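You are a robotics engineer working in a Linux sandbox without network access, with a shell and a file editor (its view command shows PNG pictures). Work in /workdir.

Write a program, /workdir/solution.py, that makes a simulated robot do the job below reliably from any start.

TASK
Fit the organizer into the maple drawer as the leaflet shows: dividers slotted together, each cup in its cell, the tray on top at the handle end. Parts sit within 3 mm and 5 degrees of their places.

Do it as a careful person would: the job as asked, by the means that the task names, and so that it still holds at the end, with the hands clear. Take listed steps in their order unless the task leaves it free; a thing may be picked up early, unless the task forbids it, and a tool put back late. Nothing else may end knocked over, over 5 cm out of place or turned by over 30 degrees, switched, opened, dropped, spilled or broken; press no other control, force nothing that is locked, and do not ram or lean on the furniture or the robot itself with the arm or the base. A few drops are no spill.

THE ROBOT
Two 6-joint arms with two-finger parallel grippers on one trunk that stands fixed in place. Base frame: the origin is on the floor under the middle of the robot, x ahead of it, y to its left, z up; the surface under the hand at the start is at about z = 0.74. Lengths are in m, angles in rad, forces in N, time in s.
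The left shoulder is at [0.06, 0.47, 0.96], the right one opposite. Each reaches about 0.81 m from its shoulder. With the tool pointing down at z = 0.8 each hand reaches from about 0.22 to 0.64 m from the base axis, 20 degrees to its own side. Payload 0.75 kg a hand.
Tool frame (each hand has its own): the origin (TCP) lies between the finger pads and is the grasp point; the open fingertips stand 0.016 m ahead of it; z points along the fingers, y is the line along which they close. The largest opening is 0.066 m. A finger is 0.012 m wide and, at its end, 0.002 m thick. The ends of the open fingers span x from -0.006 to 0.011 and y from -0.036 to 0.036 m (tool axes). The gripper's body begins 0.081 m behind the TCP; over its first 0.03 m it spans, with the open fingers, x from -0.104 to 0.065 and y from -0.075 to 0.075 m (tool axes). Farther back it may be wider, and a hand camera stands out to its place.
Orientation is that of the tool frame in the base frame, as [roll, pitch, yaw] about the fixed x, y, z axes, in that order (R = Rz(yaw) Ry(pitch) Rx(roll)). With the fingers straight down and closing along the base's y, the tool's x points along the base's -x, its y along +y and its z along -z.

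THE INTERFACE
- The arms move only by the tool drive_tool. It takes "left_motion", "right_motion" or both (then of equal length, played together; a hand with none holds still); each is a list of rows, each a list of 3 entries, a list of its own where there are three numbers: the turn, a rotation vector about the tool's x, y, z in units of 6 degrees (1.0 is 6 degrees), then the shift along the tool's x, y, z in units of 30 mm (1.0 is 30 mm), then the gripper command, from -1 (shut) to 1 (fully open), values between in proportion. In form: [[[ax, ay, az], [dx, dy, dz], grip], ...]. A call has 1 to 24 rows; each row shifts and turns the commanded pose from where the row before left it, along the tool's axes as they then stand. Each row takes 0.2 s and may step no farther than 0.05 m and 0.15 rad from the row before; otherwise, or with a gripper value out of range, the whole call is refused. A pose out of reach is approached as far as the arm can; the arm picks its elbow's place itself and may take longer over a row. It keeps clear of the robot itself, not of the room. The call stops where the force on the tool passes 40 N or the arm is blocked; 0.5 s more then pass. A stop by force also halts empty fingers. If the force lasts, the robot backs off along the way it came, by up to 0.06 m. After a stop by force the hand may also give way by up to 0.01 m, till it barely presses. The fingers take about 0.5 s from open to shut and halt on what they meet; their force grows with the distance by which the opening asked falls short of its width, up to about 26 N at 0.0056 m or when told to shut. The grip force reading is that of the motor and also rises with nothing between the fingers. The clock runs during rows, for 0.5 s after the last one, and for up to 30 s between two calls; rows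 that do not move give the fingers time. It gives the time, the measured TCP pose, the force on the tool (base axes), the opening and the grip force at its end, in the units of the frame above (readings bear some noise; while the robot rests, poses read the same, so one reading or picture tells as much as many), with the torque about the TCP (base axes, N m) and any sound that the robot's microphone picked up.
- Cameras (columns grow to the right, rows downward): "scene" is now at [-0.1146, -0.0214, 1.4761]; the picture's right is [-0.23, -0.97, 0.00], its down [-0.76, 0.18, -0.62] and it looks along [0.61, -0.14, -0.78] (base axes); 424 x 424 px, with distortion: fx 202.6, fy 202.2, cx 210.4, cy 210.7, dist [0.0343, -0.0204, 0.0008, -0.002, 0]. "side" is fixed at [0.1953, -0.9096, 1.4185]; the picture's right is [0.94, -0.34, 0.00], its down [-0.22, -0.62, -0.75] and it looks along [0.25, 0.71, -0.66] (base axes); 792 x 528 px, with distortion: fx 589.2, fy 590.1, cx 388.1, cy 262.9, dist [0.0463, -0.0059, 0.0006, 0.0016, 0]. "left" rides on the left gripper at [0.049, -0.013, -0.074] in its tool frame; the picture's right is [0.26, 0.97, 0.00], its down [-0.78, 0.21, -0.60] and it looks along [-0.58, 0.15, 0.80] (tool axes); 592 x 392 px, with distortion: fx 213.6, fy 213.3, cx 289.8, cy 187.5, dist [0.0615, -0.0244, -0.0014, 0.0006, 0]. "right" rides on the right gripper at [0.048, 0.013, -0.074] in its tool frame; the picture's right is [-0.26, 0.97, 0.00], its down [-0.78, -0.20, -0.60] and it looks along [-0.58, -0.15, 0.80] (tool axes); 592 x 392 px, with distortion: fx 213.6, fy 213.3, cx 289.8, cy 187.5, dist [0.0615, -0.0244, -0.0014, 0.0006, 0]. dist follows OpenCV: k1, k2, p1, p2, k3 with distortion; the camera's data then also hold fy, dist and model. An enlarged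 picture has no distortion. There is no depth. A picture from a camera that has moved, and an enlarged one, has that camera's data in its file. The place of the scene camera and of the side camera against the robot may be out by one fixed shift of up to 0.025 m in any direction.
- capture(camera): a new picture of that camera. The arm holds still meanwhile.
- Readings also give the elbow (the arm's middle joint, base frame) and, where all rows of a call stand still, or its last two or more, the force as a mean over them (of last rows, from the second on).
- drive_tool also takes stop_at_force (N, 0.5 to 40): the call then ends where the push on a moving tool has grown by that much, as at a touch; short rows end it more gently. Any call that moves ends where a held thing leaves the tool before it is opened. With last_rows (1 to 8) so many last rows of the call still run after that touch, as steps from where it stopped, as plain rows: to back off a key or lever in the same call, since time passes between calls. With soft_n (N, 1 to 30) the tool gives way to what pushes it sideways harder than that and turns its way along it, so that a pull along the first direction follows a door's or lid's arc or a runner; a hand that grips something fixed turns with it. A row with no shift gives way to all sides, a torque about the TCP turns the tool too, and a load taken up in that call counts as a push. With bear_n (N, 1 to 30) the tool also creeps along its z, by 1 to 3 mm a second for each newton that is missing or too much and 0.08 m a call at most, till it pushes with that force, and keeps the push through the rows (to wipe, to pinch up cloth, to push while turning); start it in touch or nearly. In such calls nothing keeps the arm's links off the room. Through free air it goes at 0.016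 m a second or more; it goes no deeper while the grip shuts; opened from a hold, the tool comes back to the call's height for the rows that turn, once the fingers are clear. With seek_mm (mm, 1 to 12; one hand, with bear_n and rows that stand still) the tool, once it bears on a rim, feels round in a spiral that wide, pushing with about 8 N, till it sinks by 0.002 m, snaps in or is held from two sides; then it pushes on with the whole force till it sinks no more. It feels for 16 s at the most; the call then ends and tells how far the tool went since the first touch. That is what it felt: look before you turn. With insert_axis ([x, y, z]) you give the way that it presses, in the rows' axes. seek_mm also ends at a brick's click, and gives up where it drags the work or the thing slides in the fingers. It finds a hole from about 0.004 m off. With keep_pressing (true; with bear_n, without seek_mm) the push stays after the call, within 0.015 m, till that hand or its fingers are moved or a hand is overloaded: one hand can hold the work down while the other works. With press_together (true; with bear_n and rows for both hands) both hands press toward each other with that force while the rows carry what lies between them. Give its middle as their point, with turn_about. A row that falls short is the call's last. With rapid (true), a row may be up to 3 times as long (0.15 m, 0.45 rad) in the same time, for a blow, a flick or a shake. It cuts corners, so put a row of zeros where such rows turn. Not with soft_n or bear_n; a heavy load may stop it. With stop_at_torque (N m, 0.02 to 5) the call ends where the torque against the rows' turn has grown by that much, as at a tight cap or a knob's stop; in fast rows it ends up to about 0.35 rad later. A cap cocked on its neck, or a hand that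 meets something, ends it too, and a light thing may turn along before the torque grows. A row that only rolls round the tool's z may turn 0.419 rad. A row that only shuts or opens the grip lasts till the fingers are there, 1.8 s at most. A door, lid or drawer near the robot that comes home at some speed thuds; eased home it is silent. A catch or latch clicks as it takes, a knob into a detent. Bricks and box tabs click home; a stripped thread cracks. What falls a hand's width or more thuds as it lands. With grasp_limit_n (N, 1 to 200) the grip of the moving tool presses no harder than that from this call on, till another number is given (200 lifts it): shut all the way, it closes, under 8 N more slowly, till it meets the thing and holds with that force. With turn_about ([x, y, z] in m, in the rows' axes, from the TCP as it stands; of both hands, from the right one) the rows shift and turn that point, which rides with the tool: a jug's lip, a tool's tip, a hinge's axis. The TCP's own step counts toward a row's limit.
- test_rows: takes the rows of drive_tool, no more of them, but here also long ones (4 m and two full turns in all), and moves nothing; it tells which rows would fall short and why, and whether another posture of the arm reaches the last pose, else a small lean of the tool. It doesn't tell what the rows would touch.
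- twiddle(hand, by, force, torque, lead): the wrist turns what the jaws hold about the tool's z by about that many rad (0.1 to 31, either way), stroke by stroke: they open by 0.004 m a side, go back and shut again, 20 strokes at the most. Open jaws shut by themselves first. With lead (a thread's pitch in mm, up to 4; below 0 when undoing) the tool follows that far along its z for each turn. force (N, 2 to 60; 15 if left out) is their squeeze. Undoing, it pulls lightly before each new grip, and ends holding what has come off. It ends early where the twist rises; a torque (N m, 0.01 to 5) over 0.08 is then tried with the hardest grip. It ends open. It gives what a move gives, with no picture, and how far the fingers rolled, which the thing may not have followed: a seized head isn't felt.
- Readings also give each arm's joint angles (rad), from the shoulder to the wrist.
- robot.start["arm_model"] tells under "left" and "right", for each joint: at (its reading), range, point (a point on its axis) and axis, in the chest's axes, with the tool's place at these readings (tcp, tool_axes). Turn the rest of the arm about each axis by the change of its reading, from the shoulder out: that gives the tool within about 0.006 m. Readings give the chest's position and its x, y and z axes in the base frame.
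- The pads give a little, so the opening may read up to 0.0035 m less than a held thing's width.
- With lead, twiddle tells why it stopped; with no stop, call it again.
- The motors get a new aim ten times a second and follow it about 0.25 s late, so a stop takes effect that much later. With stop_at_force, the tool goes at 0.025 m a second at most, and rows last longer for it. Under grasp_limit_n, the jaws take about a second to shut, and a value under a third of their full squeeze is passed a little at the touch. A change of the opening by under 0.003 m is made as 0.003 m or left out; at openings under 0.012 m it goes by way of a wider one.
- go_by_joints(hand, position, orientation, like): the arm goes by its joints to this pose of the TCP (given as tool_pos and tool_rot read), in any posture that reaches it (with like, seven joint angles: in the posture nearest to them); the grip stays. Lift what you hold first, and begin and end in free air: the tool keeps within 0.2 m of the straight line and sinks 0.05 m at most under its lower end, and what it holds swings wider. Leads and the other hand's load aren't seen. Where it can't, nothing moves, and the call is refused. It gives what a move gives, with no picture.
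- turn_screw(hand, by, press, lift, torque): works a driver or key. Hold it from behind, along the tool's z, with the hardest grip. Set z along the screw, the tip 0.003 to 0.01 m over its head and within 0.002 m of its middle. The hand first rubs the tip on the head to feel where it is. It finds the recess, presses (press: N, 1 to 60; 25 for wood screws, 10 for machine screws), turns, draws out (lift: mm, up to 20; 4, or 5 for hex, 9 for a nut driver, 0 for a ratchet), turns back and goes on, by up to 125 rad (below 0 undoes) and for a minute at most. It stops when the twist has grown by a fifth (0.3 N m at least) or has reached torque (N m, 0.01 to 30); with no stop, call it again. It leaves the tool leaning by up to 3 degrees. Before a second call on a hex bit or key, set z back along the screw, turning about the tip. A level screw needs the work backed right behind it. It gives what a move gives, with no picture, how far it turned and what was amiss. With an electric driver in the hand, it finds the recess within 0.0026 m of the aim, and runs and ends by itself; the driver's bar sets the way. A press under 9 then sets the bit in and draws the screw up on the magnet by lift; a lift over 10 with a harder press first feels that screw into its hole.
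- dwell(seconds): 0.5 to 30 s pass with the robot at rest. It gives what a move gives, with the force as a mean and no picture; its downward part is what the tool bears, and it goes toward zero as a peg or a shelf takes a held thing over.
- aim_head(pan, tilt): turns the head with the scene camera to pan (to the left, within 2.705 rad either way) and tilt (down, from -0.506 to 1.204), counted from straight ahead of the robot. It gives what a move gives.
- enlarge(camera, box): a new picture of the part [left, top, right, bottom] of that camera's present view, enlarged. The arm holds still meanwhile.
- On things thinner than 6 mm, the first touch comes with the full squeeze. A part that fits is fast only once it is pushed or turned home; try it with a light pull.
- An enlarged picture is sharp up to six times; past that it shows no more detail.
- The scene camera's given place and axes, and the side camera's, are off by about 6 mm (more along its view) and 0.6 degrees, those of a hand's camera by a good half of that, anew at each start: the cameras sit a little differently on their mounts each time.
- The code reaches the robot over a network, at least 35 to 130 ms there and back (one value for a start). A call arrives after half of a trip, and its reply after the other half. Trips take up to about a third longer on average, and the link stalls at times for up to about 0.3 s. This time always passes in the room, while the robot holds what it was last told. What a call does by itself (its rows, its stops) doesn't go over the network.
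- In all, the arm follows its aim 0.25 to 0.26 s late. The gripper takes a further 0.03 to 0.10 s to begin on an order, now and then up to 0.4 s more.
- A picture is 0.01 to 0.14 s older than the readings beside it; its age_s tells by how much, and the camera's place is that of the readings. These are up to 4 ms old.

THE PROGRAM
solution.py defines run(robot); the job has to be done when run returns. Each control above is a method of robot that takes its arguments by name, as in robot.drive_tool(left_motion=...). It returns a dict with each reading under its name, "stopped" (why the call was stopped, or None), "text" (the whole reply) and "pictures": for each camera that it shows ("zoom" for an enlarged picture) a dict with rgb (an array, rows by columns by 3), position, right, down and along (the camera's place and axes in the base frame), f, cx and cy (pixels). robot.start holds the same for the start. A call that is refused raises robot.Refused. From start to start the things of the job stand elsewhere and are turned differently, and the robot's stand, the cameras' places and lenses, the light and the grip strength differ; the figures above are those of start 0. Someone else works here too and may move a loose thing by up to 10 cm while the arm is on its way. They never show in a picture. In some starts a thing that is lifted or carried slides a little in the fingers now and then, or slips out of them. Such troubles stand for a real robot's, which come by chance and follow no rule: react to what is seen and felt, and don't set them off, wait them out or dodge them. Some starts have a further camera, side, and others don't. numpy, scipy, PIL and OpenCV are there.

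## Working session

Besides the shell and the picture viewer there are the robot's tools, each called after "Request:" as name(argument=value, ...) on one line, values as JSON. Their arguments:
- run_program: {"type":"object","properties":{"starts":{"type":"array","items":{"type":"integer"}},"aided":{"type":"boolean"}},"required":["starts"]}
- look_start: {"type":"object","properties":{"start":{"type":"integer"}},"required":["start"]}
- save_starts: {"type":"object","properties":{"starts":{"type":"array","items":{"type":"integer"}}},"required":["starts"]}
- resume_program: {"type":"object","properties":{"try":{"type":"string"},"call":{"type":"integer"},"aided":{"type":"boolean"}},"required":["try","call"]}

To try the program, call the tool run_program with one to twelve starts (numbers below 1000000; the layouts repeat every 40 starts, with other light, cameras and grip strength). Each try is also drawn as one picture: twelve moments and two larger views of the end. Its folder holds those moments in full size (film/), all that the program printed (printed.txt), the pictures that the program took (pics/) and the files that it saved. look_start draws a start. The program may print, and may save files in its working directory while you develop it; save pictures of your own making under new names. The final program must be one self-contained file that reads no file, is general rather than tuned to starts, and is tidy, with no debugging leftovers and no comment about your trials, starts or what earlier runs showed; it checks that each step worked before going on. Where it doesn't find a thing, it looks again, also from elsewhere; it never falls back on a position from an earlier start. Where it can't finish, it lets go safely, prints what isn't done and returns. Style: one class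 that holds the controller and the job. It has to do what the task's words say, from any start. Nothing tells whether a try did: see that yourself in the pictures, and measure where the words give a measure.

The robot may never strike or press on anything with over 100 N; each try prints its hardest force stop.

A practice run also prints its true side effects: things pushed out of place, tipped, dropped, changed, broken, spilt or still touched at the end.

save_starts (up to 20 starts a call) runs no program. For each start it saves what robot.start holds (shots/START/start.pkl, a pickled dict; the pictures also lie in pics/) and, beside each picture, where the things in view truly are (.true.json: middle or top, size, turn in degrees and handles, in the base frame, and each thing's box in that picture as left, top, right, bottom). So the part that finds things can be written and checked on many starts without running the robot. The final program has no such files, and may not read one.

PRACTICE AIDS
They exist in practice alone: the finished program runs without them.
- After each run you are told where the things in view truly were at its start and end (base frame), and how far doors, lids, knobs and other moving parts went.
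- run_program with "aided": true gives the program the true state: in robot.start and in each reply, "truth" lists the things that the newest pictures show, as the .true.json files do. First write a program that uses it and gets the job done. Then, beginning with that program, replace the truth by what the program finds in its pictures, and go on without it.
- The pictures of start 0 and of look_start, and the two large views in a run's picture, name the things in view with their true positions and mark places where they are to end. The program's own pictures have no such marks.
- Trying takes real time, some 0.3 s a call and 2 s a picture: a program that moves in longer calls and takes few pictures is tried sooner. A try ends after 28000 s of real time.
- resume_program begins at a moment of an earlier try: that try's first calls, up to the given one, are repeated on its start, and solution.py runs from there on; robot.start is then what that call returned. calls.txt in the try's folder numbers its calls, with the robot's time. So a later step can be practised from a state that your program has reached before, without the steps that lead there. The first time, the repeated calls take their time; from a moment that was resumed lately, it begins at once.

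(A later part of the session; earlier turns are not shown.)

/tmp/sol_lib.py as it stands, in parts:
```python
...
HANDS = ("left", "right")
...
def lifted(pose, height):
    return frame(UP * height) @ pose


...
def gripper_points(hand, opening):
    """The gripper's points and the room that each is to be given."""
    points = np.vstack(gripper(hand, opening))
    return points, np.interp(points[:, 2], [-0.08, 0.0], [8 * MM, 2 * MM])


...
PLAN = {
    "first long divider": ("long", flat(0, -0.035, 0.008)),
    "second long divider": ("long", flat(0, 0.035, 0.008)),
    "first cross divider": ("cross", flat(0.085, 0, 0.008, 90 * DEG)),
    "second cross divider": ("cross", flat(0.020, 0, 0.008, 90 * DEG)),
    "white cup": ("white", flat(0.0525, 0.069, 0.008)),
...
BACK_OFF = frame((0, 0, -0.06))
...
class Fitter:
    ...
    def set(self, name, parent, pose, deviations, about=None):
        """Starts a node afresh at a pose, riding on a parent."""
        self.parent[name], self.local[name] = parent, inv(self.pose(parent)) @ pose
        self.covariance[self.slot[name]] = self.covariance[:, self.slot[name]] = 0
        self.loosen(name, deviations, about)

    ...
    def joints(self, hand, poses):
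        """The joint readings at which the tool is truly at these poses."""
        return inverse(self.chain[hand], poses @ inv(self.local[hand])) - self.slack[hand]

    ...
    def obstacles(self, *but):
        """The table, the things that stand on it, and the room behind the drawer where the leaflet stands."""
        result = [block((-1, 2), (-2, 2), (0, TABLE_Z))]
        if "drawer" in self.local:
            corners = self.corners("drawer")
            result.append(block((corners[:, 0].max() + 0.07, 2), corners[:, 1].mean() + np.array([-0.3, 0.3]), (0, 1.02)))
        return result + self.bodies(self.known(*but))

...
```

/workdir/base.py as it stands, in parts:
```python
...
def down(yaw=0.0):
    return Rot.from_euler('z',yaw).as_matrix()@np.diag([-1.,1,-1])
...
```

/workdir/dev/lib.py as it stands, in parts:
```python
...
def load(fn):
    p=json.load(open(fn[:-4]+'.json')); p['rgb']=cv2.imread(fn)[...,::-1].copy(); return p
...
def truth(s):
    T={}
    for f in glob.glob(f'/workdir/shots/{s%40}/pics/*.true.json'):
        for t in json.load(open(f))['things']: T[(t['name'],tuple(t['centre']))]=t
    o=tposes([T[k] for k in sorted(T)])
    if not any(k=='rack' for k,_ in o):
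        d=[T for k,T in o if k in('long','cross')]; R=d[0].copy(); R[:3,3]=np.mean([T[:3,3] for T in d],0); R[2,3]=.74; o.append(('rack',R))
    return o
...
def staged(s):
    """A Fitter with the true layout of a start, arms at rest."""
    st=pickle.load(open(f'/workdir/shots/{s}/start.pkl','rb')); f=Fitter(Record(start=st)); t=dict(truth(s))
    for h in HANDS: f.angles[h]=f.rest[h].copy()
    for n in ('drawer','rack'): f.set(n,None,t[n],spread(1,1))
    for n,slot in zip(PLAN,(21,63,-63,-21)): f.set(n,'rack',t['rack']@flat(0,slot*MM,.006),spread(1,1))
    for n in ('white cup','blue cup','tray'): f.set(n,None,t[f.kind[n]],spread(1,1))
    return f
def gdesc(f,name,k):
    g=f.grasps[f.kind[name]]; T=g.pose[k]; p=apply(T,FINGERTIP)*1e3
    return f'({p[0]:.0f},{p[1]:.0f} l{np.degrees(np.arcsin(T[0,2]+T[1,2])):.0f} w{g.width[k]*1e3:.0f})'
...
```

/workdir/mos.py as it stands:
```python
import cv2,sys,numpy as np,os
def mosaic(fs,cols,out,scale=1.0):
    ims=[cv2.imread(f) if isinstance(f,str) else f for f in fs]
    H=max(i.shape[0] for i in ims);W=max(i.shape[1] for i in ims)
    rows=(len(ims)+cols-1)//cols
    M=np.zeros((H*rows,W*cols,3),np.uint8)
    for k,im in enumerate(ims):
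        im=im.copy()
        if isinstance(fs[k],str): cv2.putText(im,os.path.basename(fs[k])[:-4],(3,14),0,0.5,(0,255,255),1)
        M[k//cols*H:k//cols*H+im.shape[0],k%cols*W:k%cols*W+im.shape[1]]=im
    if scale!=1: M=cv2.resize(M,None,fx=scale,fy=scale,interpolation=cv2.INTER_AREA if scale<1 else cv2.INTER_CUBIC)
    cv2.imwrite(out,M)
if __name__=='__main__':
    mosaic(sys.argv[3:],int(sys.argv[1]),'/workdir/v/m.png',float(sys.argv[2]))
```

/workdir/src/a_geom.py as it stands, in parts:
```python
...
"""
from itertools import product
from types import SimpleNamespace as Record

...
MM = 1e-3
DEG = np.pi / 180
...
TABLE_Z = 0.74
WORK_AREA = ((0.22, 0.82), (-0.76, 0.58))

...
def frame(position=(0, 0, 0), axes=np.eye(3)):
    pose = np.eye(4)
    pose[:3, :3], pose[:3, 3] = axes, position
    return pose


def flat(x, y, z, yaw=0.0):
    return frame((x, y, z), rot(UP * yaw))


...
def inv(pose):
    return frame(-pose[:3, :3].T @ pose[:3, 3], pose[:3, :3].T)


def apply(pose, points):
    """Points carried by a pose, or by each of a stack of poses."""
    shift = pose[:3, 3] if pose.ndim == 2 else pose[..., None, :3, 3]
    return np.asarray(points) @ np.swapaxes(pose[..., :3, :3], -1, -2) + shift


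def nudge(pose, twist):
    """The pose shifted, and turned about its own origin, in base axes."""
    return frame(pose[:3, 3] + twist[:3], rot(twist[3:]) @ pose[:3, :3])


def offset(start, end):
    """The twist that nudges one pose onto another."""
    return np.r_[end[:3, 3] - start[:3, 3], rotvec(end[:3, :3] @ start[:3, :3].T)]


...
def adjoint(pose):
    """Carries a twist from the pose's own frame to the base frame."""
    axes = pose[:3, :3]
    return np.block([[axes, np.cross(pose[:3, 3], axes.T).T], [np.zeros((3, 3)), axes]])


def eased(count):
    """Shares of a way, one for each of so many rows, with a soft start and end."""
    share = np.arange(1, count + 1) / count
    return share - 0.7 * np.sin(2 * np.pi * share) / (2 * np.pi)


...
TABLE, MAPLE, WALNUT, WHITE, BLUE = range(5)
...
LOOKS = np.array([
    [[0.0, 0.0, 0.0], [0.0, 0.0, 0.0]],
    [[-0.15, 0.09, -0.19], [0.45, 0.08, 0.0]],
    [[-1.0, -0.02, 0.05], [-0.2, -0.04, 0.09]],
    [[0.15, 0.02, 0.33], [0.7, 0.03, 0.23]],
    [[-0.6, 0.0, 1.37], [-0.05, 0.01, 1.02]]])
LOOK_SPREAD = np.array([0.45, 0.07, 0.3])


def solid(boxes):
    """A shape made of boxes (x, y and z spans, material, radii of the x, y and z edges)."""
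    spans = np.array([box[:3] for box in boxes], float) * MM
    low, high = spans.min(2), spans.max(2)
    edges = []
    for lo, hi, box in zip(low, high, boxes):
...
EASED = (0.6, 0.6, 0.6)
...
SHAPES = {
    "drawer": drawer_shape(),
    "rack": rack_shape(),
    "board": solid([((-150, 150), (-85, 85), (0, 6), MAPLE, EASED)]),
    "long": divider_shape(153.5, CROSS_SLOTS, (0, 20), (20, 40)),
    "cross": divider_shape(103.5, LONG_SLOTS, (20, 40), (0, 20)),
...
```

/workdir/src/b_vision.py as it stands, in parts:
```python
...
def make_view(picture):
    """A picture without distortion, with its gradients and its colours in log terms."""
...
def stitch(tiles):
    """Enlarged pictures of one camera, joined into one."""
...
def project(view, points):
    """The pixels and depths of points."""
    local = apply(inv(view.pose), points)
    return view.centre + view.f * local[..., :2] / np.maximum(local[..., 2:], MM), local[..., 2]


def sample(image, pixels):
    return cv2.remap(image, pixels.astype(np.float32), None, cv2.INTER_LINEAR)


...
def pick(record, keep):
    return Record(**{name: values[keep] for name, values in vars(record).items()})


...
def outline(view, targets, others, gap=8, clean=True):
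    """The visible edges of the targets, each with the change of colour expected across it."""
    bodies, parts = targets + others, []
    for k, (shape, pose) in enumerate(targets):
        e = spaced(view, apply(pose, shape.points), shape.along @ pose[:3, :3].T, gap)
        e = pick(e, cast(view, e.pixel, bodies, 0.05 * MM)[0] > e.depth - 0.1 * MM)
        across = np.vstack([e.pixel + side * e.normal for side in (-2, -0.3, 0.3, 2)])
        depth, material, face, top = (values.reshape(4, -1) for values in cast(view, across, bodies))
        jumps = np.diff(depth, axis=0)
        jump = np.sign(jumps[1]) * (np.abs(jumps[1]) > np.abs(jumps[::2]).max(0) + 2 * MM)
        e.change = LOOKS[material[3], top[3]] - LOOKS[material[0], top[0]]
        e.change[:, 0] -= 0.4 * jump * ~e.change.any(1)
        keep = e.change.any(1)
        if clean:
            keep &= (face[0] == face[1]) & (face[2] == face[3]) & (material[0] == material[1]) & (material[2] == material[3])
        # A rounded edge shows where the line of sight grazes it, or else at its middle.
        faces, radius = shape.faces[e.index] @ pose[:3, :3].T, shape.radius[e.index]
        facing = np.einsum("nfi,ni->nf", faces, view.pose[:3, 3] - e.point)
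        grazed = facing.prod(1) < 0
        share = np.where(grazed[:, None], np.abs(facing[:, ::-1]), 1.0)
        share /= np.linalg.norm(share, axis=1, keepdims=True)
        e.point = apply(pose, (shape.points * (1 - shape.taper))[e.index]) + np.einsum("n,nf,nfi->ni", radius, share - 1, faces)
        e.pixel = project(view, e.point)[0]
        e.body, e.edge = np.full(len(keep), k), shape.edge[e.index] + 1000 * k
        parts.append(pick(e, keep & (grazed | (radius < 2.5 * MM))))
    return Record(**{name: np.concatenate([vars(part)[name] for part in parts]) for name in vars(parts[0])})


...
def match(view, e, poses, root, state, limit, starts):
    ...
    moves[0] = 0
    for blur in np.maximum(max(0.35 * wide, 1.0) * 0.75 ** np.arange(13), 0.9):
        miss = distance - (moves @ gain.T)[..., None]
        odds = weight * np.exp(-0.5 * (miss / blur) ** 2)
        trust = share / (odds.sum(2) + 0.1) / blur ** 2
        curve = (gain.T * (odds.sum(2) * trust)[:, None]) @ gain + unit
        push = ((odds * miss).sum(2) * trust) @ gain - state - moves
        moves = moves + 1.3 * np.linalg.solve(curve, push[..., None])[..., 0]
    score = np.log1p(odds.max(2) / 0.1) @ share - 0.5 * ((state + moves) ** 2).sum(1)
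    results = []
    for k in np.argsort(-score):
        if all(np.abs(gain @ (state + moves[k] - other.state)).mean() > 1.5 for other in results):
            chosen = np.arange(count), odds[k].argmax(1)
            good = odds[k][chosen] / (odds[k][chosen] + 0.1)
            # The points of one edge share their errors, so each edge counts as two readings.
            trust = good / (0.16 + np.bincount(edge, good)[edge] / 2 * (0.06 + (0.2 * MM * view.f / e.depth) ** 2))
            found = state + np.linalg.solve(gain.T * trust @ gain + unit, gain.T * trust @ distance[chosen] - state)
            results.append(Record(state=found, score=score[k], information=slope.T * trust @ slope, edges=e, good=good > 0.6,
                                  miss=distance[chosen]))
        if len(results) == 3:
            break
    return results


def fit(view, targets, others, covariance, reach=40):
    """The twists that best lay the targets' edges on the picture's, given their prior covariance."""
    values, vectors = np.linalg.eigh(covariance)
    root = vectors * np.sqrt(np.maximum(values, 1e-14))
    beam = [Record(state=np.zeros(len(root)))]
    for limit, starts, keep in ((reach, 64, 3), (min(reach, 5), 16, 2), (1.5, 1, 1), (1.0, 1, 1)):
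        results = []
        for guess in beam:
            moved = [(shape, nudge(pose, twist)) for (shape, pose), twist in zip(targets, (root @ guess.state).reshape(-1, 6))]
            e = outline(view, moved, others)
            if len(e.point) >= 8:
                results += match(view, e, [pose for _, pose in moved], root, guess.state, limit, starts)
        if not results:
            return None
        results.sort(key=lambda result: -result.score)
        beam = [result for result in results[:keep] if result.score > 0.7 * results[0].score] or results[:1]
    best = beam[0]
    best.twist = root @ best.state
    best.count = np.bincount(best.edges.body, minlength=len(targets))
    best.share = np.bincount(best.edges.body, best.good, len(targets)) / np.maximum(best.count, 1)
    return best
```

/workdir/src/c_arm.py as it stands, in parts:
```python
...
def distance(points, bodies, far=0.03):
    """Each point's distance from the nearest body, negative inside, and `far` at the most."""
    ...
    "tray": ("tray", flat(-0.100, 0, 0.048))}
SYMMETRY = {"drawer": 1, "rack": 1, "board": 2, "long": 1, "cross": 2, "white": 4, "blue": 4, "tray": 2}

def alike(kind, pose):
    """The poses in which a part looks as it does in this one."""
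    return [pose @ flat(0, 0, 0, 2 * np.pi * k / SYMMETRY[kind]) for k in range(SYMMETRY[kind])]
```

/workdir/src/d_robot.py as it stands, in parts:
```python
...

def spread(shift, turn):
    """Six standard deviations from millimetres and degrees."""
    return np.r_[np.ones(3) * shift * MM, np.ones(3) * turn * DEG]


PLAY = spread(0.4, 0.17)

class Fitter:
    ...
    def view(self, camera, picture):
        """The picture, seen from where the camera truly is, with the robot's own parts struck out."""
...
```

View /workdir/v/m.png

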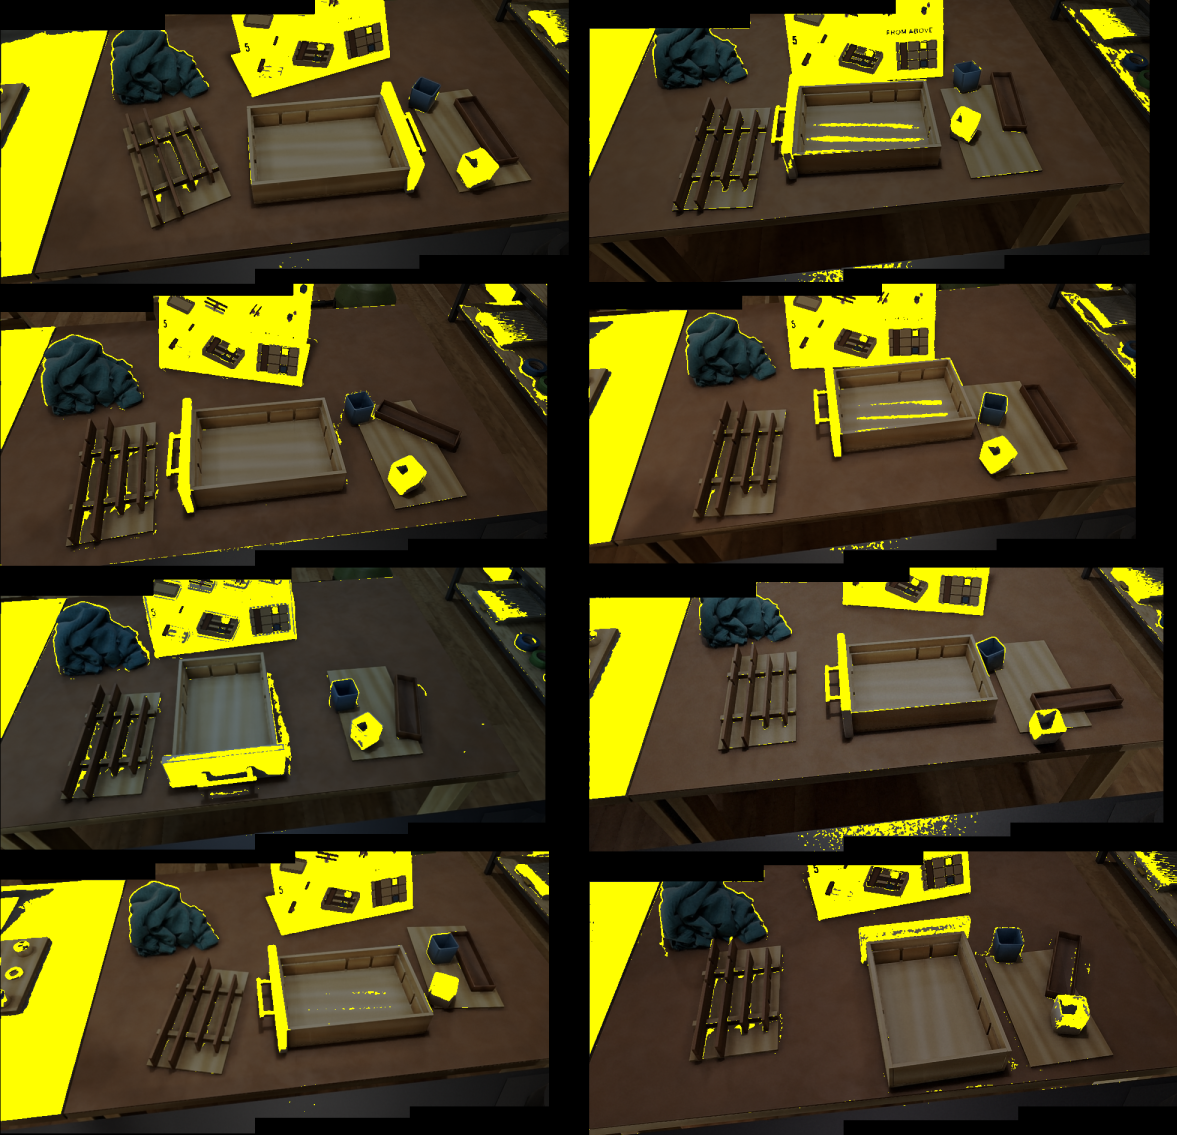

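```bash
cd /workdir && cp -r src src_old3 && python - <<'E'
import re
p='src/a_geom.py'; s=open(p).read()
s=s.replace('''    "board": solid([((-150, 150), (-85, 85), (0, 6), MAPLE, EASED)]),
''','')
s=s.replace('''LOOK_SPREAD = np.array([0.45, 0.07, 0.3])
''','''LOOK_SPREAD = np.array([0.45, 0.07, 0.3])
# The bounds within which a material's look lies.
TINTS = {
    MAPLE: ([-0.8, 0.04, -0.5], [1.5, 0.25, 0.15]),
    WALNUT: ([-2.5, -0.2, -0.3], [-0.15, -0.02, 0.35]),
    WHITE: ([-0.35, -0.04, 0.12], [1.5, 0.08, 0.6]),
    BLUE: ([-2.0, -0.08, 0.55], [0.6, 0.09, 3.0])}
''')
s=s.replace('''from itertools import product
''','''from copy import deepcopy
from functools import partial
from itertools import product
''')
s=s.replace("WORK_AREA = ((0.22, 0.82), (-0.76, 0.58))","WORK_AREA = np.array([(0.22, 0.82), (-0.76, 0.58)])")
open(p,'w').write(s)

p='src/b_vision.py'; s=open(p).read()
s=s.replace('''        e.change = LOOKS[material[3], top[3]] - LOOKS[material[0], top[0]]
''','''        e.sides = material[[0, 3]].T
        e.change = LOOKS[material[3], top[3]] - LOOKS[material[0], top[0]]
''')
s=s.replace('''    score = np.log1p(odds.max(2) / 0.1) @ share - 0.5 * ((state + moves) ** 2).sum(1)
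''','''    merit = np.log1p(odds.max(2) / 0.1) * share
    score = merit.sum(1) - 0.5 * ((state + moves) ** 2).sum(1)
''')
s=s.replace('''            results.append(Record(state=found, score=score[k], information=slope.T * trust @ slope, edges=e, good=good > 0.6,
                                  miss=distance[chosen]))
''','''            results.append(Record(state=found, score=score[k], information=slope.T * trust @ slope,
                                  edges=e, good=good > 0.6, merit=merit[k]))
''')
s=s.replace('''    best.count = np.bincount(best.edges.body, minlength=len(targets))
    best.share = np.bincount(best.edges.body, best.good, len(targets)) / np.maximum(best.count, 1)
''','''    best.count, good, best.merit = (np.bincount(best.edges.body, values, len(targets)) for values in (None, best.good, best.merit))
    best.share = good / np.maximum(best.count, 1)
''')
open(p,'w').write(s)

open('src/b_wsearch.py','w').write('''

def overhead(view, known, material, grid=3 * MM):
    """The changes of colour and of a material's tint, by direction, as they would be seen looking straight down."""
    eye, axes = view.pose[:3, 3], np.array([[0, -1, 0], [-1, 0, 0], [0, 0, -1.0]])
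    (near, far), (right, left) = WORK_AREA + [-0.3, 0.4]
    above = Record(pose=frame(eye, axes), f=(eye[2] - TABLE_Z) / grid, centre=np.array([left - eye[1], far - eye[0]]) / grid)
    above.free = np.ones((int((far - near) / grid), int((left - right) / grid)), np.uint8)
    pixels = np.dstack(np.indices(above.free.shape)[::-1])
    ground = eye + np.dstack([(pixels - above.centre) / above.f, above.free]) * (eye[2] - TABLE_Z) @ axes
    source = project(view, ground)[0]
    free = cv2.erode(sample(view.free * (view.rgb.max(2) > 0), source), np.ones((5, 5)))
    look = sample(cv2.GaussianBlur(view.look, (0, 0), 0.6), source)
    table = (free > 0) & (np.abs(ground[..., :2] - WORK_AREA.mean(1)) < 0.4 * np.ptp(WORK_AREA, axis=1)).all(2)
    look -= np.median(look[table], 0) if table.any() else 0
    tint = cv2.inRange(look, *map(np.array, TINTS[material])) / 255
    look = cv2.GaussianBlur(np.dstack([look / LOOK_SPREAD, tint]).astype(np.float32), (0, 0), 0.7)
    for shape, pose in known:
        cv2.fillConvexPoly(free, cv2.convexHull(project(above, apply(pose, shape.points))[0].astype(np.int32)), 0)
    steps = [1.5 * np.array([np.cos(turn), np.sin(turn)]) for turn in np.arange(16) * np.pi / 8]
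    above.changes = np.array([sample(look, pixels + step) - sample(look, pixels - step) for step in steps]) * free[..., None]
    above.changes[..., :3] /= np.sqrt((above.changes[..., :3] ** 2).sum(3, keepdims=True) + 0.15)
    above.material = material
    return above


def scan(view, group, area, turns, reach=30):
    """Scores and level poses, within an area, at which a group of bodies that stand together may be."""
    windows = np.lib.stride_tricks.sliding_window_view(view.changes, (2 * reach + 1,) * 2, (1, 2))
    height = np.mean([apply(pose, shape.corners)[:, 2].max() for shape, pose in group])
    grid = (view.pose[2, 3] - TABLE_Z - 0.7 * height) / view.f
    span = 2 * reach * grid
    cells = [(low + high + span * np.arange(1 - count, count, 2)) / 2 for low, high in area for count in [np.ceil((high - low) / span)]]
    found = []
    for x, y, yaws in product(*cells, np.array_split(turns, max(int(np.ptp(turns) / 0.35), 1))):
        middle = flat(x, y, TABLE_Z, yaws.mean())
        e = outline(view, [(shape, middle @ pose) for shape, pose in group], [], 3, clean=False)
        e = pick(e, slice(None, None, len(e.point) // 130 + 1))
        change = e.change / LOOK_SPREAD
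        change /= np.sqrt((change ** 2).sum(1, keepdims=True) + 0.25)
        change = np.c_[change, np.diff((e.sides == view.material).astype(int))].astype(np.float32)
        for yaw in yaws if len(change) else ():
            u, v = np.round(project(view, apply(flat(x, y, TABLE_Z, yaw) @ inv(middle), e.point))[0].T).astype(int) - reach
            way = np.round((np.arctan2(*e.normal.T[::-1]) - yaw + yaws.mean()) * 8 / np.pi).astype(int) % 16
            score = np.tensordot(change, windows[way, v.clip(0, windows.shape[1] - 1), u.clip(0, windows.shape[2] - 1)], 2)
            row, column = np.unravel_index(score.argmax(), score.shape)
            found.append((score.max() / len(change), flat(x - (row - reach) * grid, y - (column - reach) * grid, TABLE_Z, yaw)))
    return found


def spots(found, count=4, each=5):
    """The best of scored poses, without near repeats, in bunches by their place."""
    bunches = []
    for score, pose in sorted(found, key=lambda entry: -entry[0])[:150]:
        bunch = next((bunch for bunch in bunches if np.linalg.norm(bunch.poses[0][:3, 3] - pose[:3, 3]) < 0.06), None)
        if bunch is None:
            bunches.append(Record(score=score, poses=[pose]))
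        elif score > 0.75 * bunch.score and all(np.abs(offset(pose, other) / spread(20, 15)).max() > 1 for other in bunch.poses):
            bunch.poses.append(pose)
    return [bunch.poses[:each] for bunch in bunches[:count]]
''')
p='src/a_geom.py'; s=open(p).read()
s=s.replace('''def eased(count):''','''def spread(shift, turn):
    """Six standard deviations from millimetres and degrees."""
    return np.r_[np.ones(3) * shift * MM, np.ones(3) * turn * DEG]


def eased(count):''')
open(p,'w').write(s)
p='src/d_robot.py'; s=open(p).read()
s=s.replace('''def spread(shift, turn):
    """Six standard deviations from millimetres and degrees."""
    return np.r_[np.ones(3) * shift * MM, np.ones(3) * turn * DEG]

''','')
open(p,'w').write(s)
p='src/c_arm.py'; s=open(p).read()
s=s.replace('"board": 2, ','')
open(p,'w').write(s)
E
cd dev && cat > t24.py <<'E'
from lib import *
runs=[(f'010_start{s}',s,(7,8,9)) for s in (0,2,4,13,14,19,28,37)]+[('011_start4',4,(8,9,10))]
for d,s,ks in runs:
    p=stitch([load(f'/workdir/runs/{d}/pics/{k:03d}_zoom.png') for k in ks]); v=make_view(p); tr=dict(truth(s))
    G=adjoint(frame(-tr['drawer'][:3,3]))@adjoint(v.pose)
    for it in range(2):
        r=fit(v,[(SHAPES['drawer'],tr['drawer'])],[],G@np.diag(np.square([.018]*3+[.008]*3))@G.T); v.pose=tr['drawer']@inv(nudge(tr['drawer'],r.twist))@v.pose
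    known=[]
    print(d,r.share)
    for k,m,step in (('drawer',MAPLE,3),('rack',WALNUT,3),('blue',BLUE,10),('white',WHITE,10),('tray',WALNUT,4)):
        t0=time.time(); o=overhead(v,known,m)
        g=[(SHAPES[k],flat(0,0,0 if k in('drawer','rack') else .004))]
        if k=='rack': g+=[(SHAPES[kk],flat(0,y*MM,.006)) for kk,y in zip(('long','long','cross','cross'),(21,63,-63,-21))]
        area={'drawer':((.3,.7),(-.35,.2)),'rack':((.3,.7),(0,.55))}.get(k,WORK_AREA)
        b=scan(o,g,area,np.arange(0,360/SYMMETRY[k],step)*DEG); sc={id(T):x for x,T in b}
        def err(T):
            e=min((offset(A,T) for A in alike(k,tr[k])),key=lambda e:abs(e[5])); return f"{sc[id(T)]:.2f}({e[0]*1e3:.0f},{e[1]*1e3:.0f},{e[5]/DEG:.0f})"
        S=spots(b); print('  ',k,round(time.time()-t0,1),' '.join(map(err,S[0])),'|',' '.join(err(x[0]) for x in S[1:]))
        known+=[(a,tr[k]@b) for a,b in g]
E
timeout 570 python t24.py
```

```text
010_start0 [0.922]
   drawer 6.3 1.00(2,1,0) | 0.41(-52,47,90) 0.37(2,107,180) 0.36(2,-102,180)
   rack 7.1 0.42(-2,1,2) | 0.34(-100,-33,-178) 0.28(73,33,5) 0.26(174,50,-7)
   blue 0.9 1.51(4,0,3) 1.27(4,0,23) 1.19(7,0,-17) | 0.66(105,741,3) 0.64(164,597,-37) 0.62(-61,34,23)
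   white 0.9 0.90(7,-2,-4) 0.78(7,-2,-24) 0.76(7,-2,16) | 0.58(415,105,-24) 0.55(480,91,-14) 0.50(421,474,26)
   tray 3.3 0.76(1,4,-2) | 0.49(229,249,-78) 0.48(177,434,-78) 0.45(387,843,-26)
010_start2 [0.884]
   drawer 7.0 0.68(-1,5,-1) | 0.36(-53,-50,92) 0.33(-48,53,89) 0.25(12,154,-4)
   rack 8.0 0.69(-2,1,1) 0.60(-2,-2,-179) 0.54(-5,-43,1) | 0.49(82,-8,-179) 0.38(-137,47,-179) 0.35(-62,1,7)
   blue 1.1 1.31(3,-2,18) 1.29(3,-2,-2) 1.18(3,-2,38) 1.05(0,-4,-32) | 0.66(102,804,-2) 0.58(102,635,18) 0.58(161,824,18)
   white 1.0 0.99(4,1,-1) 0.79(4,1,19) | 0.53(243,29,39) 0.45(336,779,-31) 0.41(167,43,29)
   tray 3.7 0.84(2,-0,-2) | 0.61(-265,73,-82) 0.56(-379,775,46) 0.49(-262,-9,-82)
010_start4 [0.89]
   drawer 7.1 0.80(3,1,-0) 0.71(3,1,180) | 0.34(3,134,-0) 0.34(-51,-50,-90) 0.32(-49,53,90)
   rack 8.0 0.68(4,-1,-1) 0.57(-19,-4,-1) 0.56(7,-4,179) | 0.31(-77,-9,5) 0.29(223,106,-178) 0.28(105,-33,32)
   blue 1.3 1.38(2,-3,1) 1.27(-1,0,-19) 1.26(2,-3,21) 1.07(2,-3,41) | 0.66(121,750,-9) 0.56(185,781,11) 0.53(-226,-50,41)
   white 1.2 0.84(1,1,0) 0.73(1,1,-20) 0.64(-2,3,-30) | 0.51(387,832,0) 0.50(483,536,-30) 0.49(536,773,30)
   tray 3.6 1.07(-1,2,0) | 0.60(46,57,0) 0.54(309,-291,-52) 0.51(254,212,-68)
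010_start13 [0.921]
   drawer 8.1 0.73(-2,-1,-1) 0.58(-2,2,179) | 0.36(-48,-50,92) 0.34(-51,42,-88) 0.30(-2,91,179)
   rack 9.6 0.79(1,-3,2) 0.67(-2,-3,-178) | 0.42(3,78,-178) 0.37(125,-9,-178) 0.37(-60,-0,-175)
   blue 1.1 1.52(4,-2,3) 1.27(4,-2,-17) | 0.65(303,773,43) 0.64(241,750,3) 0.63(291,606,33)
   white 1.0 0.94(4,-1,16) 0.91(4,-1,-4) 0.80(7,-1,-24) | 0.47(421,444,-24) 0.46(443,740,6) 0.45(426,75,-14)
   tray 3.1 0.75(-0,4,0) | 0.50(371,347,-12) 0.44(360,-239,-4) 0.43(366,645,4)
010_start14 [0.905]
   drawer 7.3 0.85(0,2,-1) | 0.42(49,51,-91) 0.34(-138,51,-91) 0.31(49,-47,89)
   rack 8.9 0.74(3,-0,-1) 0.62(3,-0,179) | 0.50(-74,-0,2) 0.44(119,-6,179) 0.28(-141,-29,-7)
   blue 1.2 1.42(1,1,-5) 1.32(4,4,-15) 1.30(4,1,15) 1.21(4,4,-35) 1.16(4,1,35) | 0.65(201,723,35) 0.54(291,584,25) 0.54(227,562,35)
   white 1.2 0.86(1,2,-6) 0.83(4,-1,14) 0.75(4,-1,-36) 0.72(4,-1,-26) | 0.48(339,571,4) 0.47(443,269,-26) 0.47(409,137,-16)
   tray 3.5 0.71(3,4,-5) 0.57(30,-13,3) | 0.47(235,537,-69) 0.42(240,467,-69) 0.41(349,-364,15)
010_start19 [0.891]
   drawer 7.5 0.71(-1,-1,-0) 0.56(-1,2,180) | 0.43(-50,-47,90) 0.34(62,2,3) 0.28(-69,393,-87)
   rack 8.8 0.64(0,-4,179) 0.59(-3,-4,2) 0.52(35,-4,179) | 0.48(-6,80,179) 0.34(-176,-10,2) 0.33(89,83,-1)
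   blue 1.1 1.08(1,2,15) 1.06(1,2,-5) 1.03(1,2,-25) 0.98(-4,-1,45) | 0.67(216,565,-5) 0.66(235,732,5) 0.60(-247,-49,-25)
   white 1.1 0.94(-0,-1,-11) 0.87(-3,-1,-1) 0.75(-0,-1,29) | 0.50(468,33,-31) 0.46(417,605,19) 0.42(476,789,19)
   tray 4.0 0.97(0,2,2) 0.74(0,-1,-6) | 0.51(363,356,-18) 0.50(384,435,-18) 0.49(3,-98,-2)
010_start28 [0.922]
   drawer 7.3 0.84(2,-1,-0) | 0.38(-50,-50,90) 0.36(54,-50,-90) 0.29(2,126,-0)
   rack 10.1 0.81(-3,-3,-1) | 0.45(-66,14,-4) 0.38(-23,-81,179) 0.36(32,-52,-1)
   blue 1.3 1.40(2,-3,-1) 1.34(5,-3,-11) 1.26(2,-3,19) 1.11(2,-3,39) | 0.65(117,789,-41) 0.61(194,809,9) 0.59(177,646,9)
   white 1.5 0.92(2,-1,1) 0.79(5,-1,-19) | 0.60(382,357,-39) 0.55(349,95,11) 0.53(368,-18,21)
   tray 5.4 0.77(1,-0,0) | 0.50(156,316,-76) 0.49(-61,8,-4) 0.49(179,172,-76)
010_start37 [0.827]
   drawer 9.8 0.94(2,1,-0) 0.73(2,1,-180) | 0.43(54,-45,-90) 0.42(-84,-1,177) 0.34(-44,-47,-87)
   rack 14.0 0.57(-1,-0,-179) 0.53(-4,37,-179) 0.52(-4,-3,1) 0.47(-4,40,1) | 0.43(111,6,-179) 0.37(-108,-6,-179) 0.29(94,83,-2)
   blue 1.9 1.50(4,-0,-2) 1.46(4,-0,8) 1.22(4,-0,28) 1.22(2,-0,-32) | 0.73(-55,25,-12) 0.64(120,762,8) 0.58(131,602,-42)
   white 1.8 0.91(5,-1,2) 0.77(5,-1,42) 0.77(5,-1,-18) 0.73(-0,-4,12) | 0.52(475,128,12) 0.45(422,697,42) 0.44(329,657,42)
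   tray 4.9 0.79(-1,-2,1) | 0.58(359,270,17) 0.54(327,562,37) 0.47(236,258,-55)
011_start4 [0.879]
   drawer 8.4 0.78(3,1,-0) 0.68(3,1,180) | 0.36(-51,-50,-90) 0.34(3,134,-0) 0.31(52,-50,-90)
   rack 10.2 0.69(4,-4,-1) 0.56(7,-1,179) 0.55(-22,-4,179) | 0.33(-74,-9,5) 0.30(105,-33,32) 0.26(246,25,-178)
   blue 1.4 1.41(2,-3,1) 1.28(2,-3,21) 1.27(2,-3,-19) 1.10(2,-3,41) | 0.66(109,750,41) 0.55(183,778,11) 0.53(138,586,21)
   white 1.3 0.86(1,1,0) 0.74(1,1,-20) | 0.50(486,536,-30) 0.49(387,832,0) 0.48(353,635,10)
   tray 4.6 1.07(-1,2,0) | 0.59(46,57,0) 0.53(254,212,-68) 0.51(374,286,20)
```

```bash
cd /workdir/dev && cat > t25.py <<'E'
from lib import *
for s in range(40):
    T=truth(s); r=dict(T)['rack']; d=dict(T)['drawer']
    print(s,'D',np.round(d[:2,3],2),round(np.degrees(np.arctan2(d[1,0],d[0,0]))),'R',np.round(r[:2,3],2),round(np.degrees(np.arctan2(r[1,0],r[0,0]))),[ (k[0],*np.round(offset(np.eye(4),inv(r)@A)[[0,1,5]]/[MM,MM,DEG]).astype(int).tolist()) for k,A in T if k in('long','cross')])
E
python t25.py | cut -c1-150; cat > t26.py <<'E'
from lib import *
f=staged(14)
for n in list(PLAN)[:2]: f.set(n,'drawer',f.pose('drawer')@PLAN[n][1],spread(1,1))
for n in list(PLAN)[2:6]:
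    k,pl=PLAN[n]; g=f.grasps[k]
    for h in HANDS:
        for P in alike(k,pl)[:1]:
            tools=f.pose('drawer')@P@g.pose
            q=f.joints(h,np.array([tools,tools@BACK_OFF,lifted(tools,.117)]))
            gap=np.array([(distance(apply(t,gripper_points(h,o)[0]),f.obstacles(n),.014)-gripper_points(h,o)[1]).min() for t,o in zip(tools,g.opening)])
            el=q[...,2].min(0); el[gap<0]=-1
            print(n,h,[(gdesc(f,n,i),np.round(q[:,i,2],2).tolist(),round(gap[i]*1e3)) for i in np.argsort(-el)[:3]])
    f.set(n,'drawer',f.pose('drawer')@pl,spread(1,1))
print(f.chain['left'].limits, f.chain['left'].points)
E
python t26.py
```

```text
0 D [ 0.45 -0.15] 90 R [0.48 0.19] 19 [('c', 0, -21, 0), ('c', 0, -62, 0), ('l', -1, 63, 0), ('l', 0, 21, 0)]
1 D [ 0.41 -0.19] -89 R [0.44 0.16] -1 [('c', 0, -63, 0), ('c', 0, -21, 0), ('l', 1, 21, 0), ('l', 1, 63, 0)]
2 D [ 0.55 -0.05] -92 R [0.52 0.28] -4 [('c', 0, -63, 0), ('c', 0, -21, 0), ('l', 0, 21, 0), ('l', 0, 63, 0)]
3 D [ 0.53 -0.14] -95 R [0.53 0.23] 9 [('c', 0, -21, 0), ('c', 0, -63, 0), ('l', 0, 63, 0), ('l', 0, 21, 0)]
4 D [ 0.43 -0.05] -90 R [0.42 0.3 ] 4 [('c', 1, -21, 0), ('c', 0, -63, 0), ('l', 0, 63, 0), ('l', 0, 21, 0)]
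5 D [0.48 0.01] 90 R [0.43 0.34] 6 [('c', 1, -21, 0), ('c', 0, -62, 0), ('l', 1, 63, 0), ('l', 0, 21, 0)]
6 D [ 0.49 -0.09] -88 R [0.49 0.27] -6 [('c', 1, -63, 0), ('c', 0, -21, 0), ('l', 0, 21, 0), ('l', 0, 62, 0)]
7 D [ 0.52 -0.04] 107 R [0.55 0.28] -9 [('c', 0, -63, 0), ('c', 0, -21, 0), ('l', 0, 21, 0), ('l', -1, 64, 0)]
8 D [ 0.48 -0.05] -87 R [0.5 0.3] -2 [('c', -1, -63, 0), ('c', 0, -21, 0), ('l', 0, 21, 0), ('l', 0, 63, 0)]
9 D [ 0.46 -0.2 ] -78 R [0.46 0.16] 2 [('c', 0, -21, 0), ('c', 0, -63, 0), ('l', 0, 63, 0), ('l', 1, 21, 0)]
10 D [ 0.45 -0.05] -91 R [0.42 0.32] 1 [('c', -1, -63, 0), ('c', 0, -21, 0), ('l', -1, 21, 0), ('l', 0, 63, 0)]
11 D [ 0.6  -0.12] -94 R [0.52 0.24] -4 [('c', 0, -63, 0), ('c', 0, -21, 0), ('l', 0, 21, 0), ('l', 0, 63, 0)]
12 D [ 0.51 -0.09] -86 R [0.53 0.27] 2 [('c', 0, -21, 0), ('c', 0, -63, 0), ('l', 0, 63, 0), ('l', 0, 21, 0)]
13 D [ 0.56 -0.16] -89 R [0.46 0.23] -5 [('c', 0, -62, 0), ('c', 1, -20, 0), ('l', 0, 21, 0), ('l', -1, 63, 0)]
14 D [0.52 0.04] 1 R [0.48 0.3 ] -2 [('c', -1, -63, 0), ('c', 0, -21, 0), ('l', 0, 21, 0), ('l', 0, 63, 0)]
15 D [ 0.54 -0.09] 86 R [0.58 0.2 ] -9 [('c', 0, -63, 0), ('c', 0, -21, 0), ('l', 0, 21, 0), ('l', -1, 63, 0)]
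16 D [ 0.49 -0.14] -91 R [0.54 0.21] 2 [('c', -1, -21, 0), ('c', 0, -63, 0), ('l', -1, 63, 0), ('l', 0, 21, 0)]
17 D [ 0.56 -0.1 ] -90 R [0.55 0.28] -8 [('c', 0, -64, 0), ('c', 0, -21, 0), ('l', 0, 21, 0), ('l', 0, 63, 0)]
18 D [ 0.46 -0.04] 84 R [0.48 0.29] -13 [('c', 0, -64, 0), ('c', 0, -22, 0), ('l', 0, 21, 0), ('l', 0, 63, 0)]
19 D [ 0.56 -0.15] -90 R [0.58 0.23] 1 [('c', 0, -21, 0), ('c', 0, -63, 0), ('l', 0, 21, 0), ('l', 0, 63, 0)]
20 D [ 0.53 -0.15] -81 R [0.49 0.24] -8 [('c', 0, -64, 0), ('c', 0, -21, 0), ('l', 0, 21, 0), ('l', -1, 63, 0)]
21 D [ 0.57 -0.09] -93 R [0.57 0.29] -3 [('c', 0, -63, 0), ('c', 0, -21, 0), ('l', 0, 21, 0), ('l', 0, 63, 0)]
22 D [ 0.55 -0.1 ] -87 R [0.51 0.26] 7 [('c', -1, -21, 0), ('c', 0, -64, 0), ('l', -1, 63, 0), ('l', -1, 20, 0)]
23 D [ 0.46 -0.04] -90 R [0.45 0.34] -24 [('c', 1, -63, 0), ('c', 1, -22, 0), ('l', 0, 21, 0), ('l', 1, 63, 0)]
24 D [0.49 0.01] -82 R [0.51 0.35] 1 [('c', 0, -21, 0), ('c', 0, -63, 0), ('l', -1, 63, 0), ('l', -1, 21, 0)]
25 D [ 0.41 -0.22] -90 R [0.43 0.13] -6 [('c', 0, -63, 0), ('c', 0, -21, 0), ('l', 0, 21, 0), ('l', -1, 62, 0)]
26 D [ 0.49 -0.14] -93 R [0.51 0.24] 23 [('c', 0, -22, 0), ('c', 0, -63, 0), ('l', 0, 63, 0), ('l', 0, 21, 0)]
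27 D [ 0.52 -0.15] -84 R [0.53 0.23] 3 [('c', 0, -21, 0), ('c', 0, -63, 0), ('l', 0, 63, 0), ('l', 0, 21, 0)]
28 D [ 0.45 -0.2 ] -90 R [0.45 0.15] -14 [('c', -1, -63, 0), ('c', -1, -21, 0), ('l', 0, 21, 0), ('l', 0, 63, 0)]
29 D [ 0.43 -0.19] -104 R [0.46 0.19] 10 [('c', 0, -21, 0), ('c', 0, -63, 0), ('l', 0, 63, 0), ('l', 0, 20, 0)]
30 D [ 0.47 -0.09] -95 R [0.45 0.29] 9 [('c', 0, -21, 0), ('c', -1, -63, 0), ('l', 0, 63, 0), ('l', 0, 21, 0)]
31 D [ 0.47 -0.04] 177 R [0.48 0.33] 19 [('c', 0, -21, 0), ('c', 0, -63, 0), ('l', 0, 63, 0), ('l', 0, 21, 0)]
32 D [ 0.54 -0.1 ] -92 R [0.55 0.29] 6 [('c', 0, -21, 0), ('c', -1, -63, 0), ('l', 1, 63, 0), ('l', 0, 21, 0)]
33 D [ 0.58 -0.09] -82 R [0.57 0.28] 9 [('c', 1, -21, 0), ('c', 0, -63, 0), ('l', 0, 63, 0), ('l', 0, 21, 0)]
34 D [ 0.47 -0.04] -179 R [0.52 0.37] 11 [('c', 0, -21, 0), ('c', 0, -63, 0), ('l', 0, 63, 0), ('l', 0, 21, 0)]
35 D [ 0.41 -0.1 ] -98 R [0.44 0.28] -15 [('c', 0, -63, 0), ('c', 0, -21, 0), ('l', 1, 21, 0), ('l', 1, 63, 0)]
36 D [ 0.52 -0.03] -83 R [0.54 0.32] 1 [('c', 1, -21, 0), ('c', 1, -63, 0), ('l', 0, 63, 0), ('l', 0, 21, 0)]
37 D [ 0.42 -0.15] -177 R [0.51 0.26] 2 [('c', 0, -21, 0), ('c', 0, -63, 0), ('l', 0, 63, 0), ('l', 0, 21, 0)]
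38 D [ 0.58 -0.08] -94 R [0.58 0.28] 1 [('c', 0, -21, 0), ('c', 0, -63, 0), ('l', -1, 21, 0), ('l', 0, 63, 0)]
39 D [ 0.48 -0.09] -89 R [0.45 0.29] 24 [('c', 0, -21, 0), ('c', -1, -63, 0), ('l', 0, 64, 0), ('l', 0, 21, 0)]
first cross divider left [('(-90,0 l-40 w6)', [0.2, 0.2, 0.2], 2), ('(-90,0 l-35 w6)', [0.2, 0.2, 0.2], 4), ('(-90,0 l-30 w6)', [0.2, 0.2, 0.2], 4)]
first cross divider right [('(-80,0 l-15 w6)', [0.2, 0.2, 0.2], 6), ('(-80,0 l-20 w6)', [0.2, 0.2, 0.2], 6), ('(80,0 l20 w6)', [0.2, 0.2, 0.2], 6)]
second cross divider left [('(50,0 l-25 w6)', [0.96, 1.05, 0.84], 4), ('(50,0 l-20 w6)', [0.87, 0.94, 0.72], 5), ('(50,0 l-15 w6)', [0.82, 0.87, 0.65], 4)]
second cross divider right [('(-80,0 l5 w6)', [0.2, 0.2, 0.2], 0), ('(70,0 l-10 w6)', [0.2, 0.2, 0.2], 3), ('(80,0 l35 w6)', [0.2, 0.2, 0.2], 2)]
white cup left [('(-26,0 l-30 w3)', [1.1, 1.17, 0.97], 0), ('(-26,0 l-30 w3)', [1.06, 1.13, 0.92], 0), ('(-26,0 l-25 w3)', [1.03, 1.09, 0.88], 0)]
white cup right [('(0,0 l5 w55)', [0.2, 0.2, 0.2], 2), ('(0,0 l15 w55)', [0.2, 0.2, 0.2], 1), ('(0,-26 l-15 w3)', [0.2, 0.2, 0.2], 1)]
blue cup left [('(0,0 l5 w55)', [0.2, 0.2, 0.2], 2), ('(0,0 l10 w55)', [0.2, 0.2, 0.2], 1), ('(0,0 l15 w55)', [0.2, 0.2, 0.2], 1)]
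blue cup right [('(-26,0 l30 w3)', [0.64, 0.79, 0.23], 0), ('(0,26 l15 w3)', [0.2, 0.2, 0.2], 1), ('(26,0 l0 w3)', [0.2, 0.2, 0.2], 2)]
[[-3.054  3.054]
 [-1.815  1.222]
 [ 0.035  3.107]
 [-3.054  3.054]
 [-1.833  2.199]
 [-3.054  3.054]] [[0.06  0.47  0.912]
 [0.06  0.47  0.96 ]
 [0.119 0.47  1.26 ]
 [0.119 0.47  1.46 ]
 [0.12  0.47  1.56 ]
 [0.119 0.47  1.665]]
```

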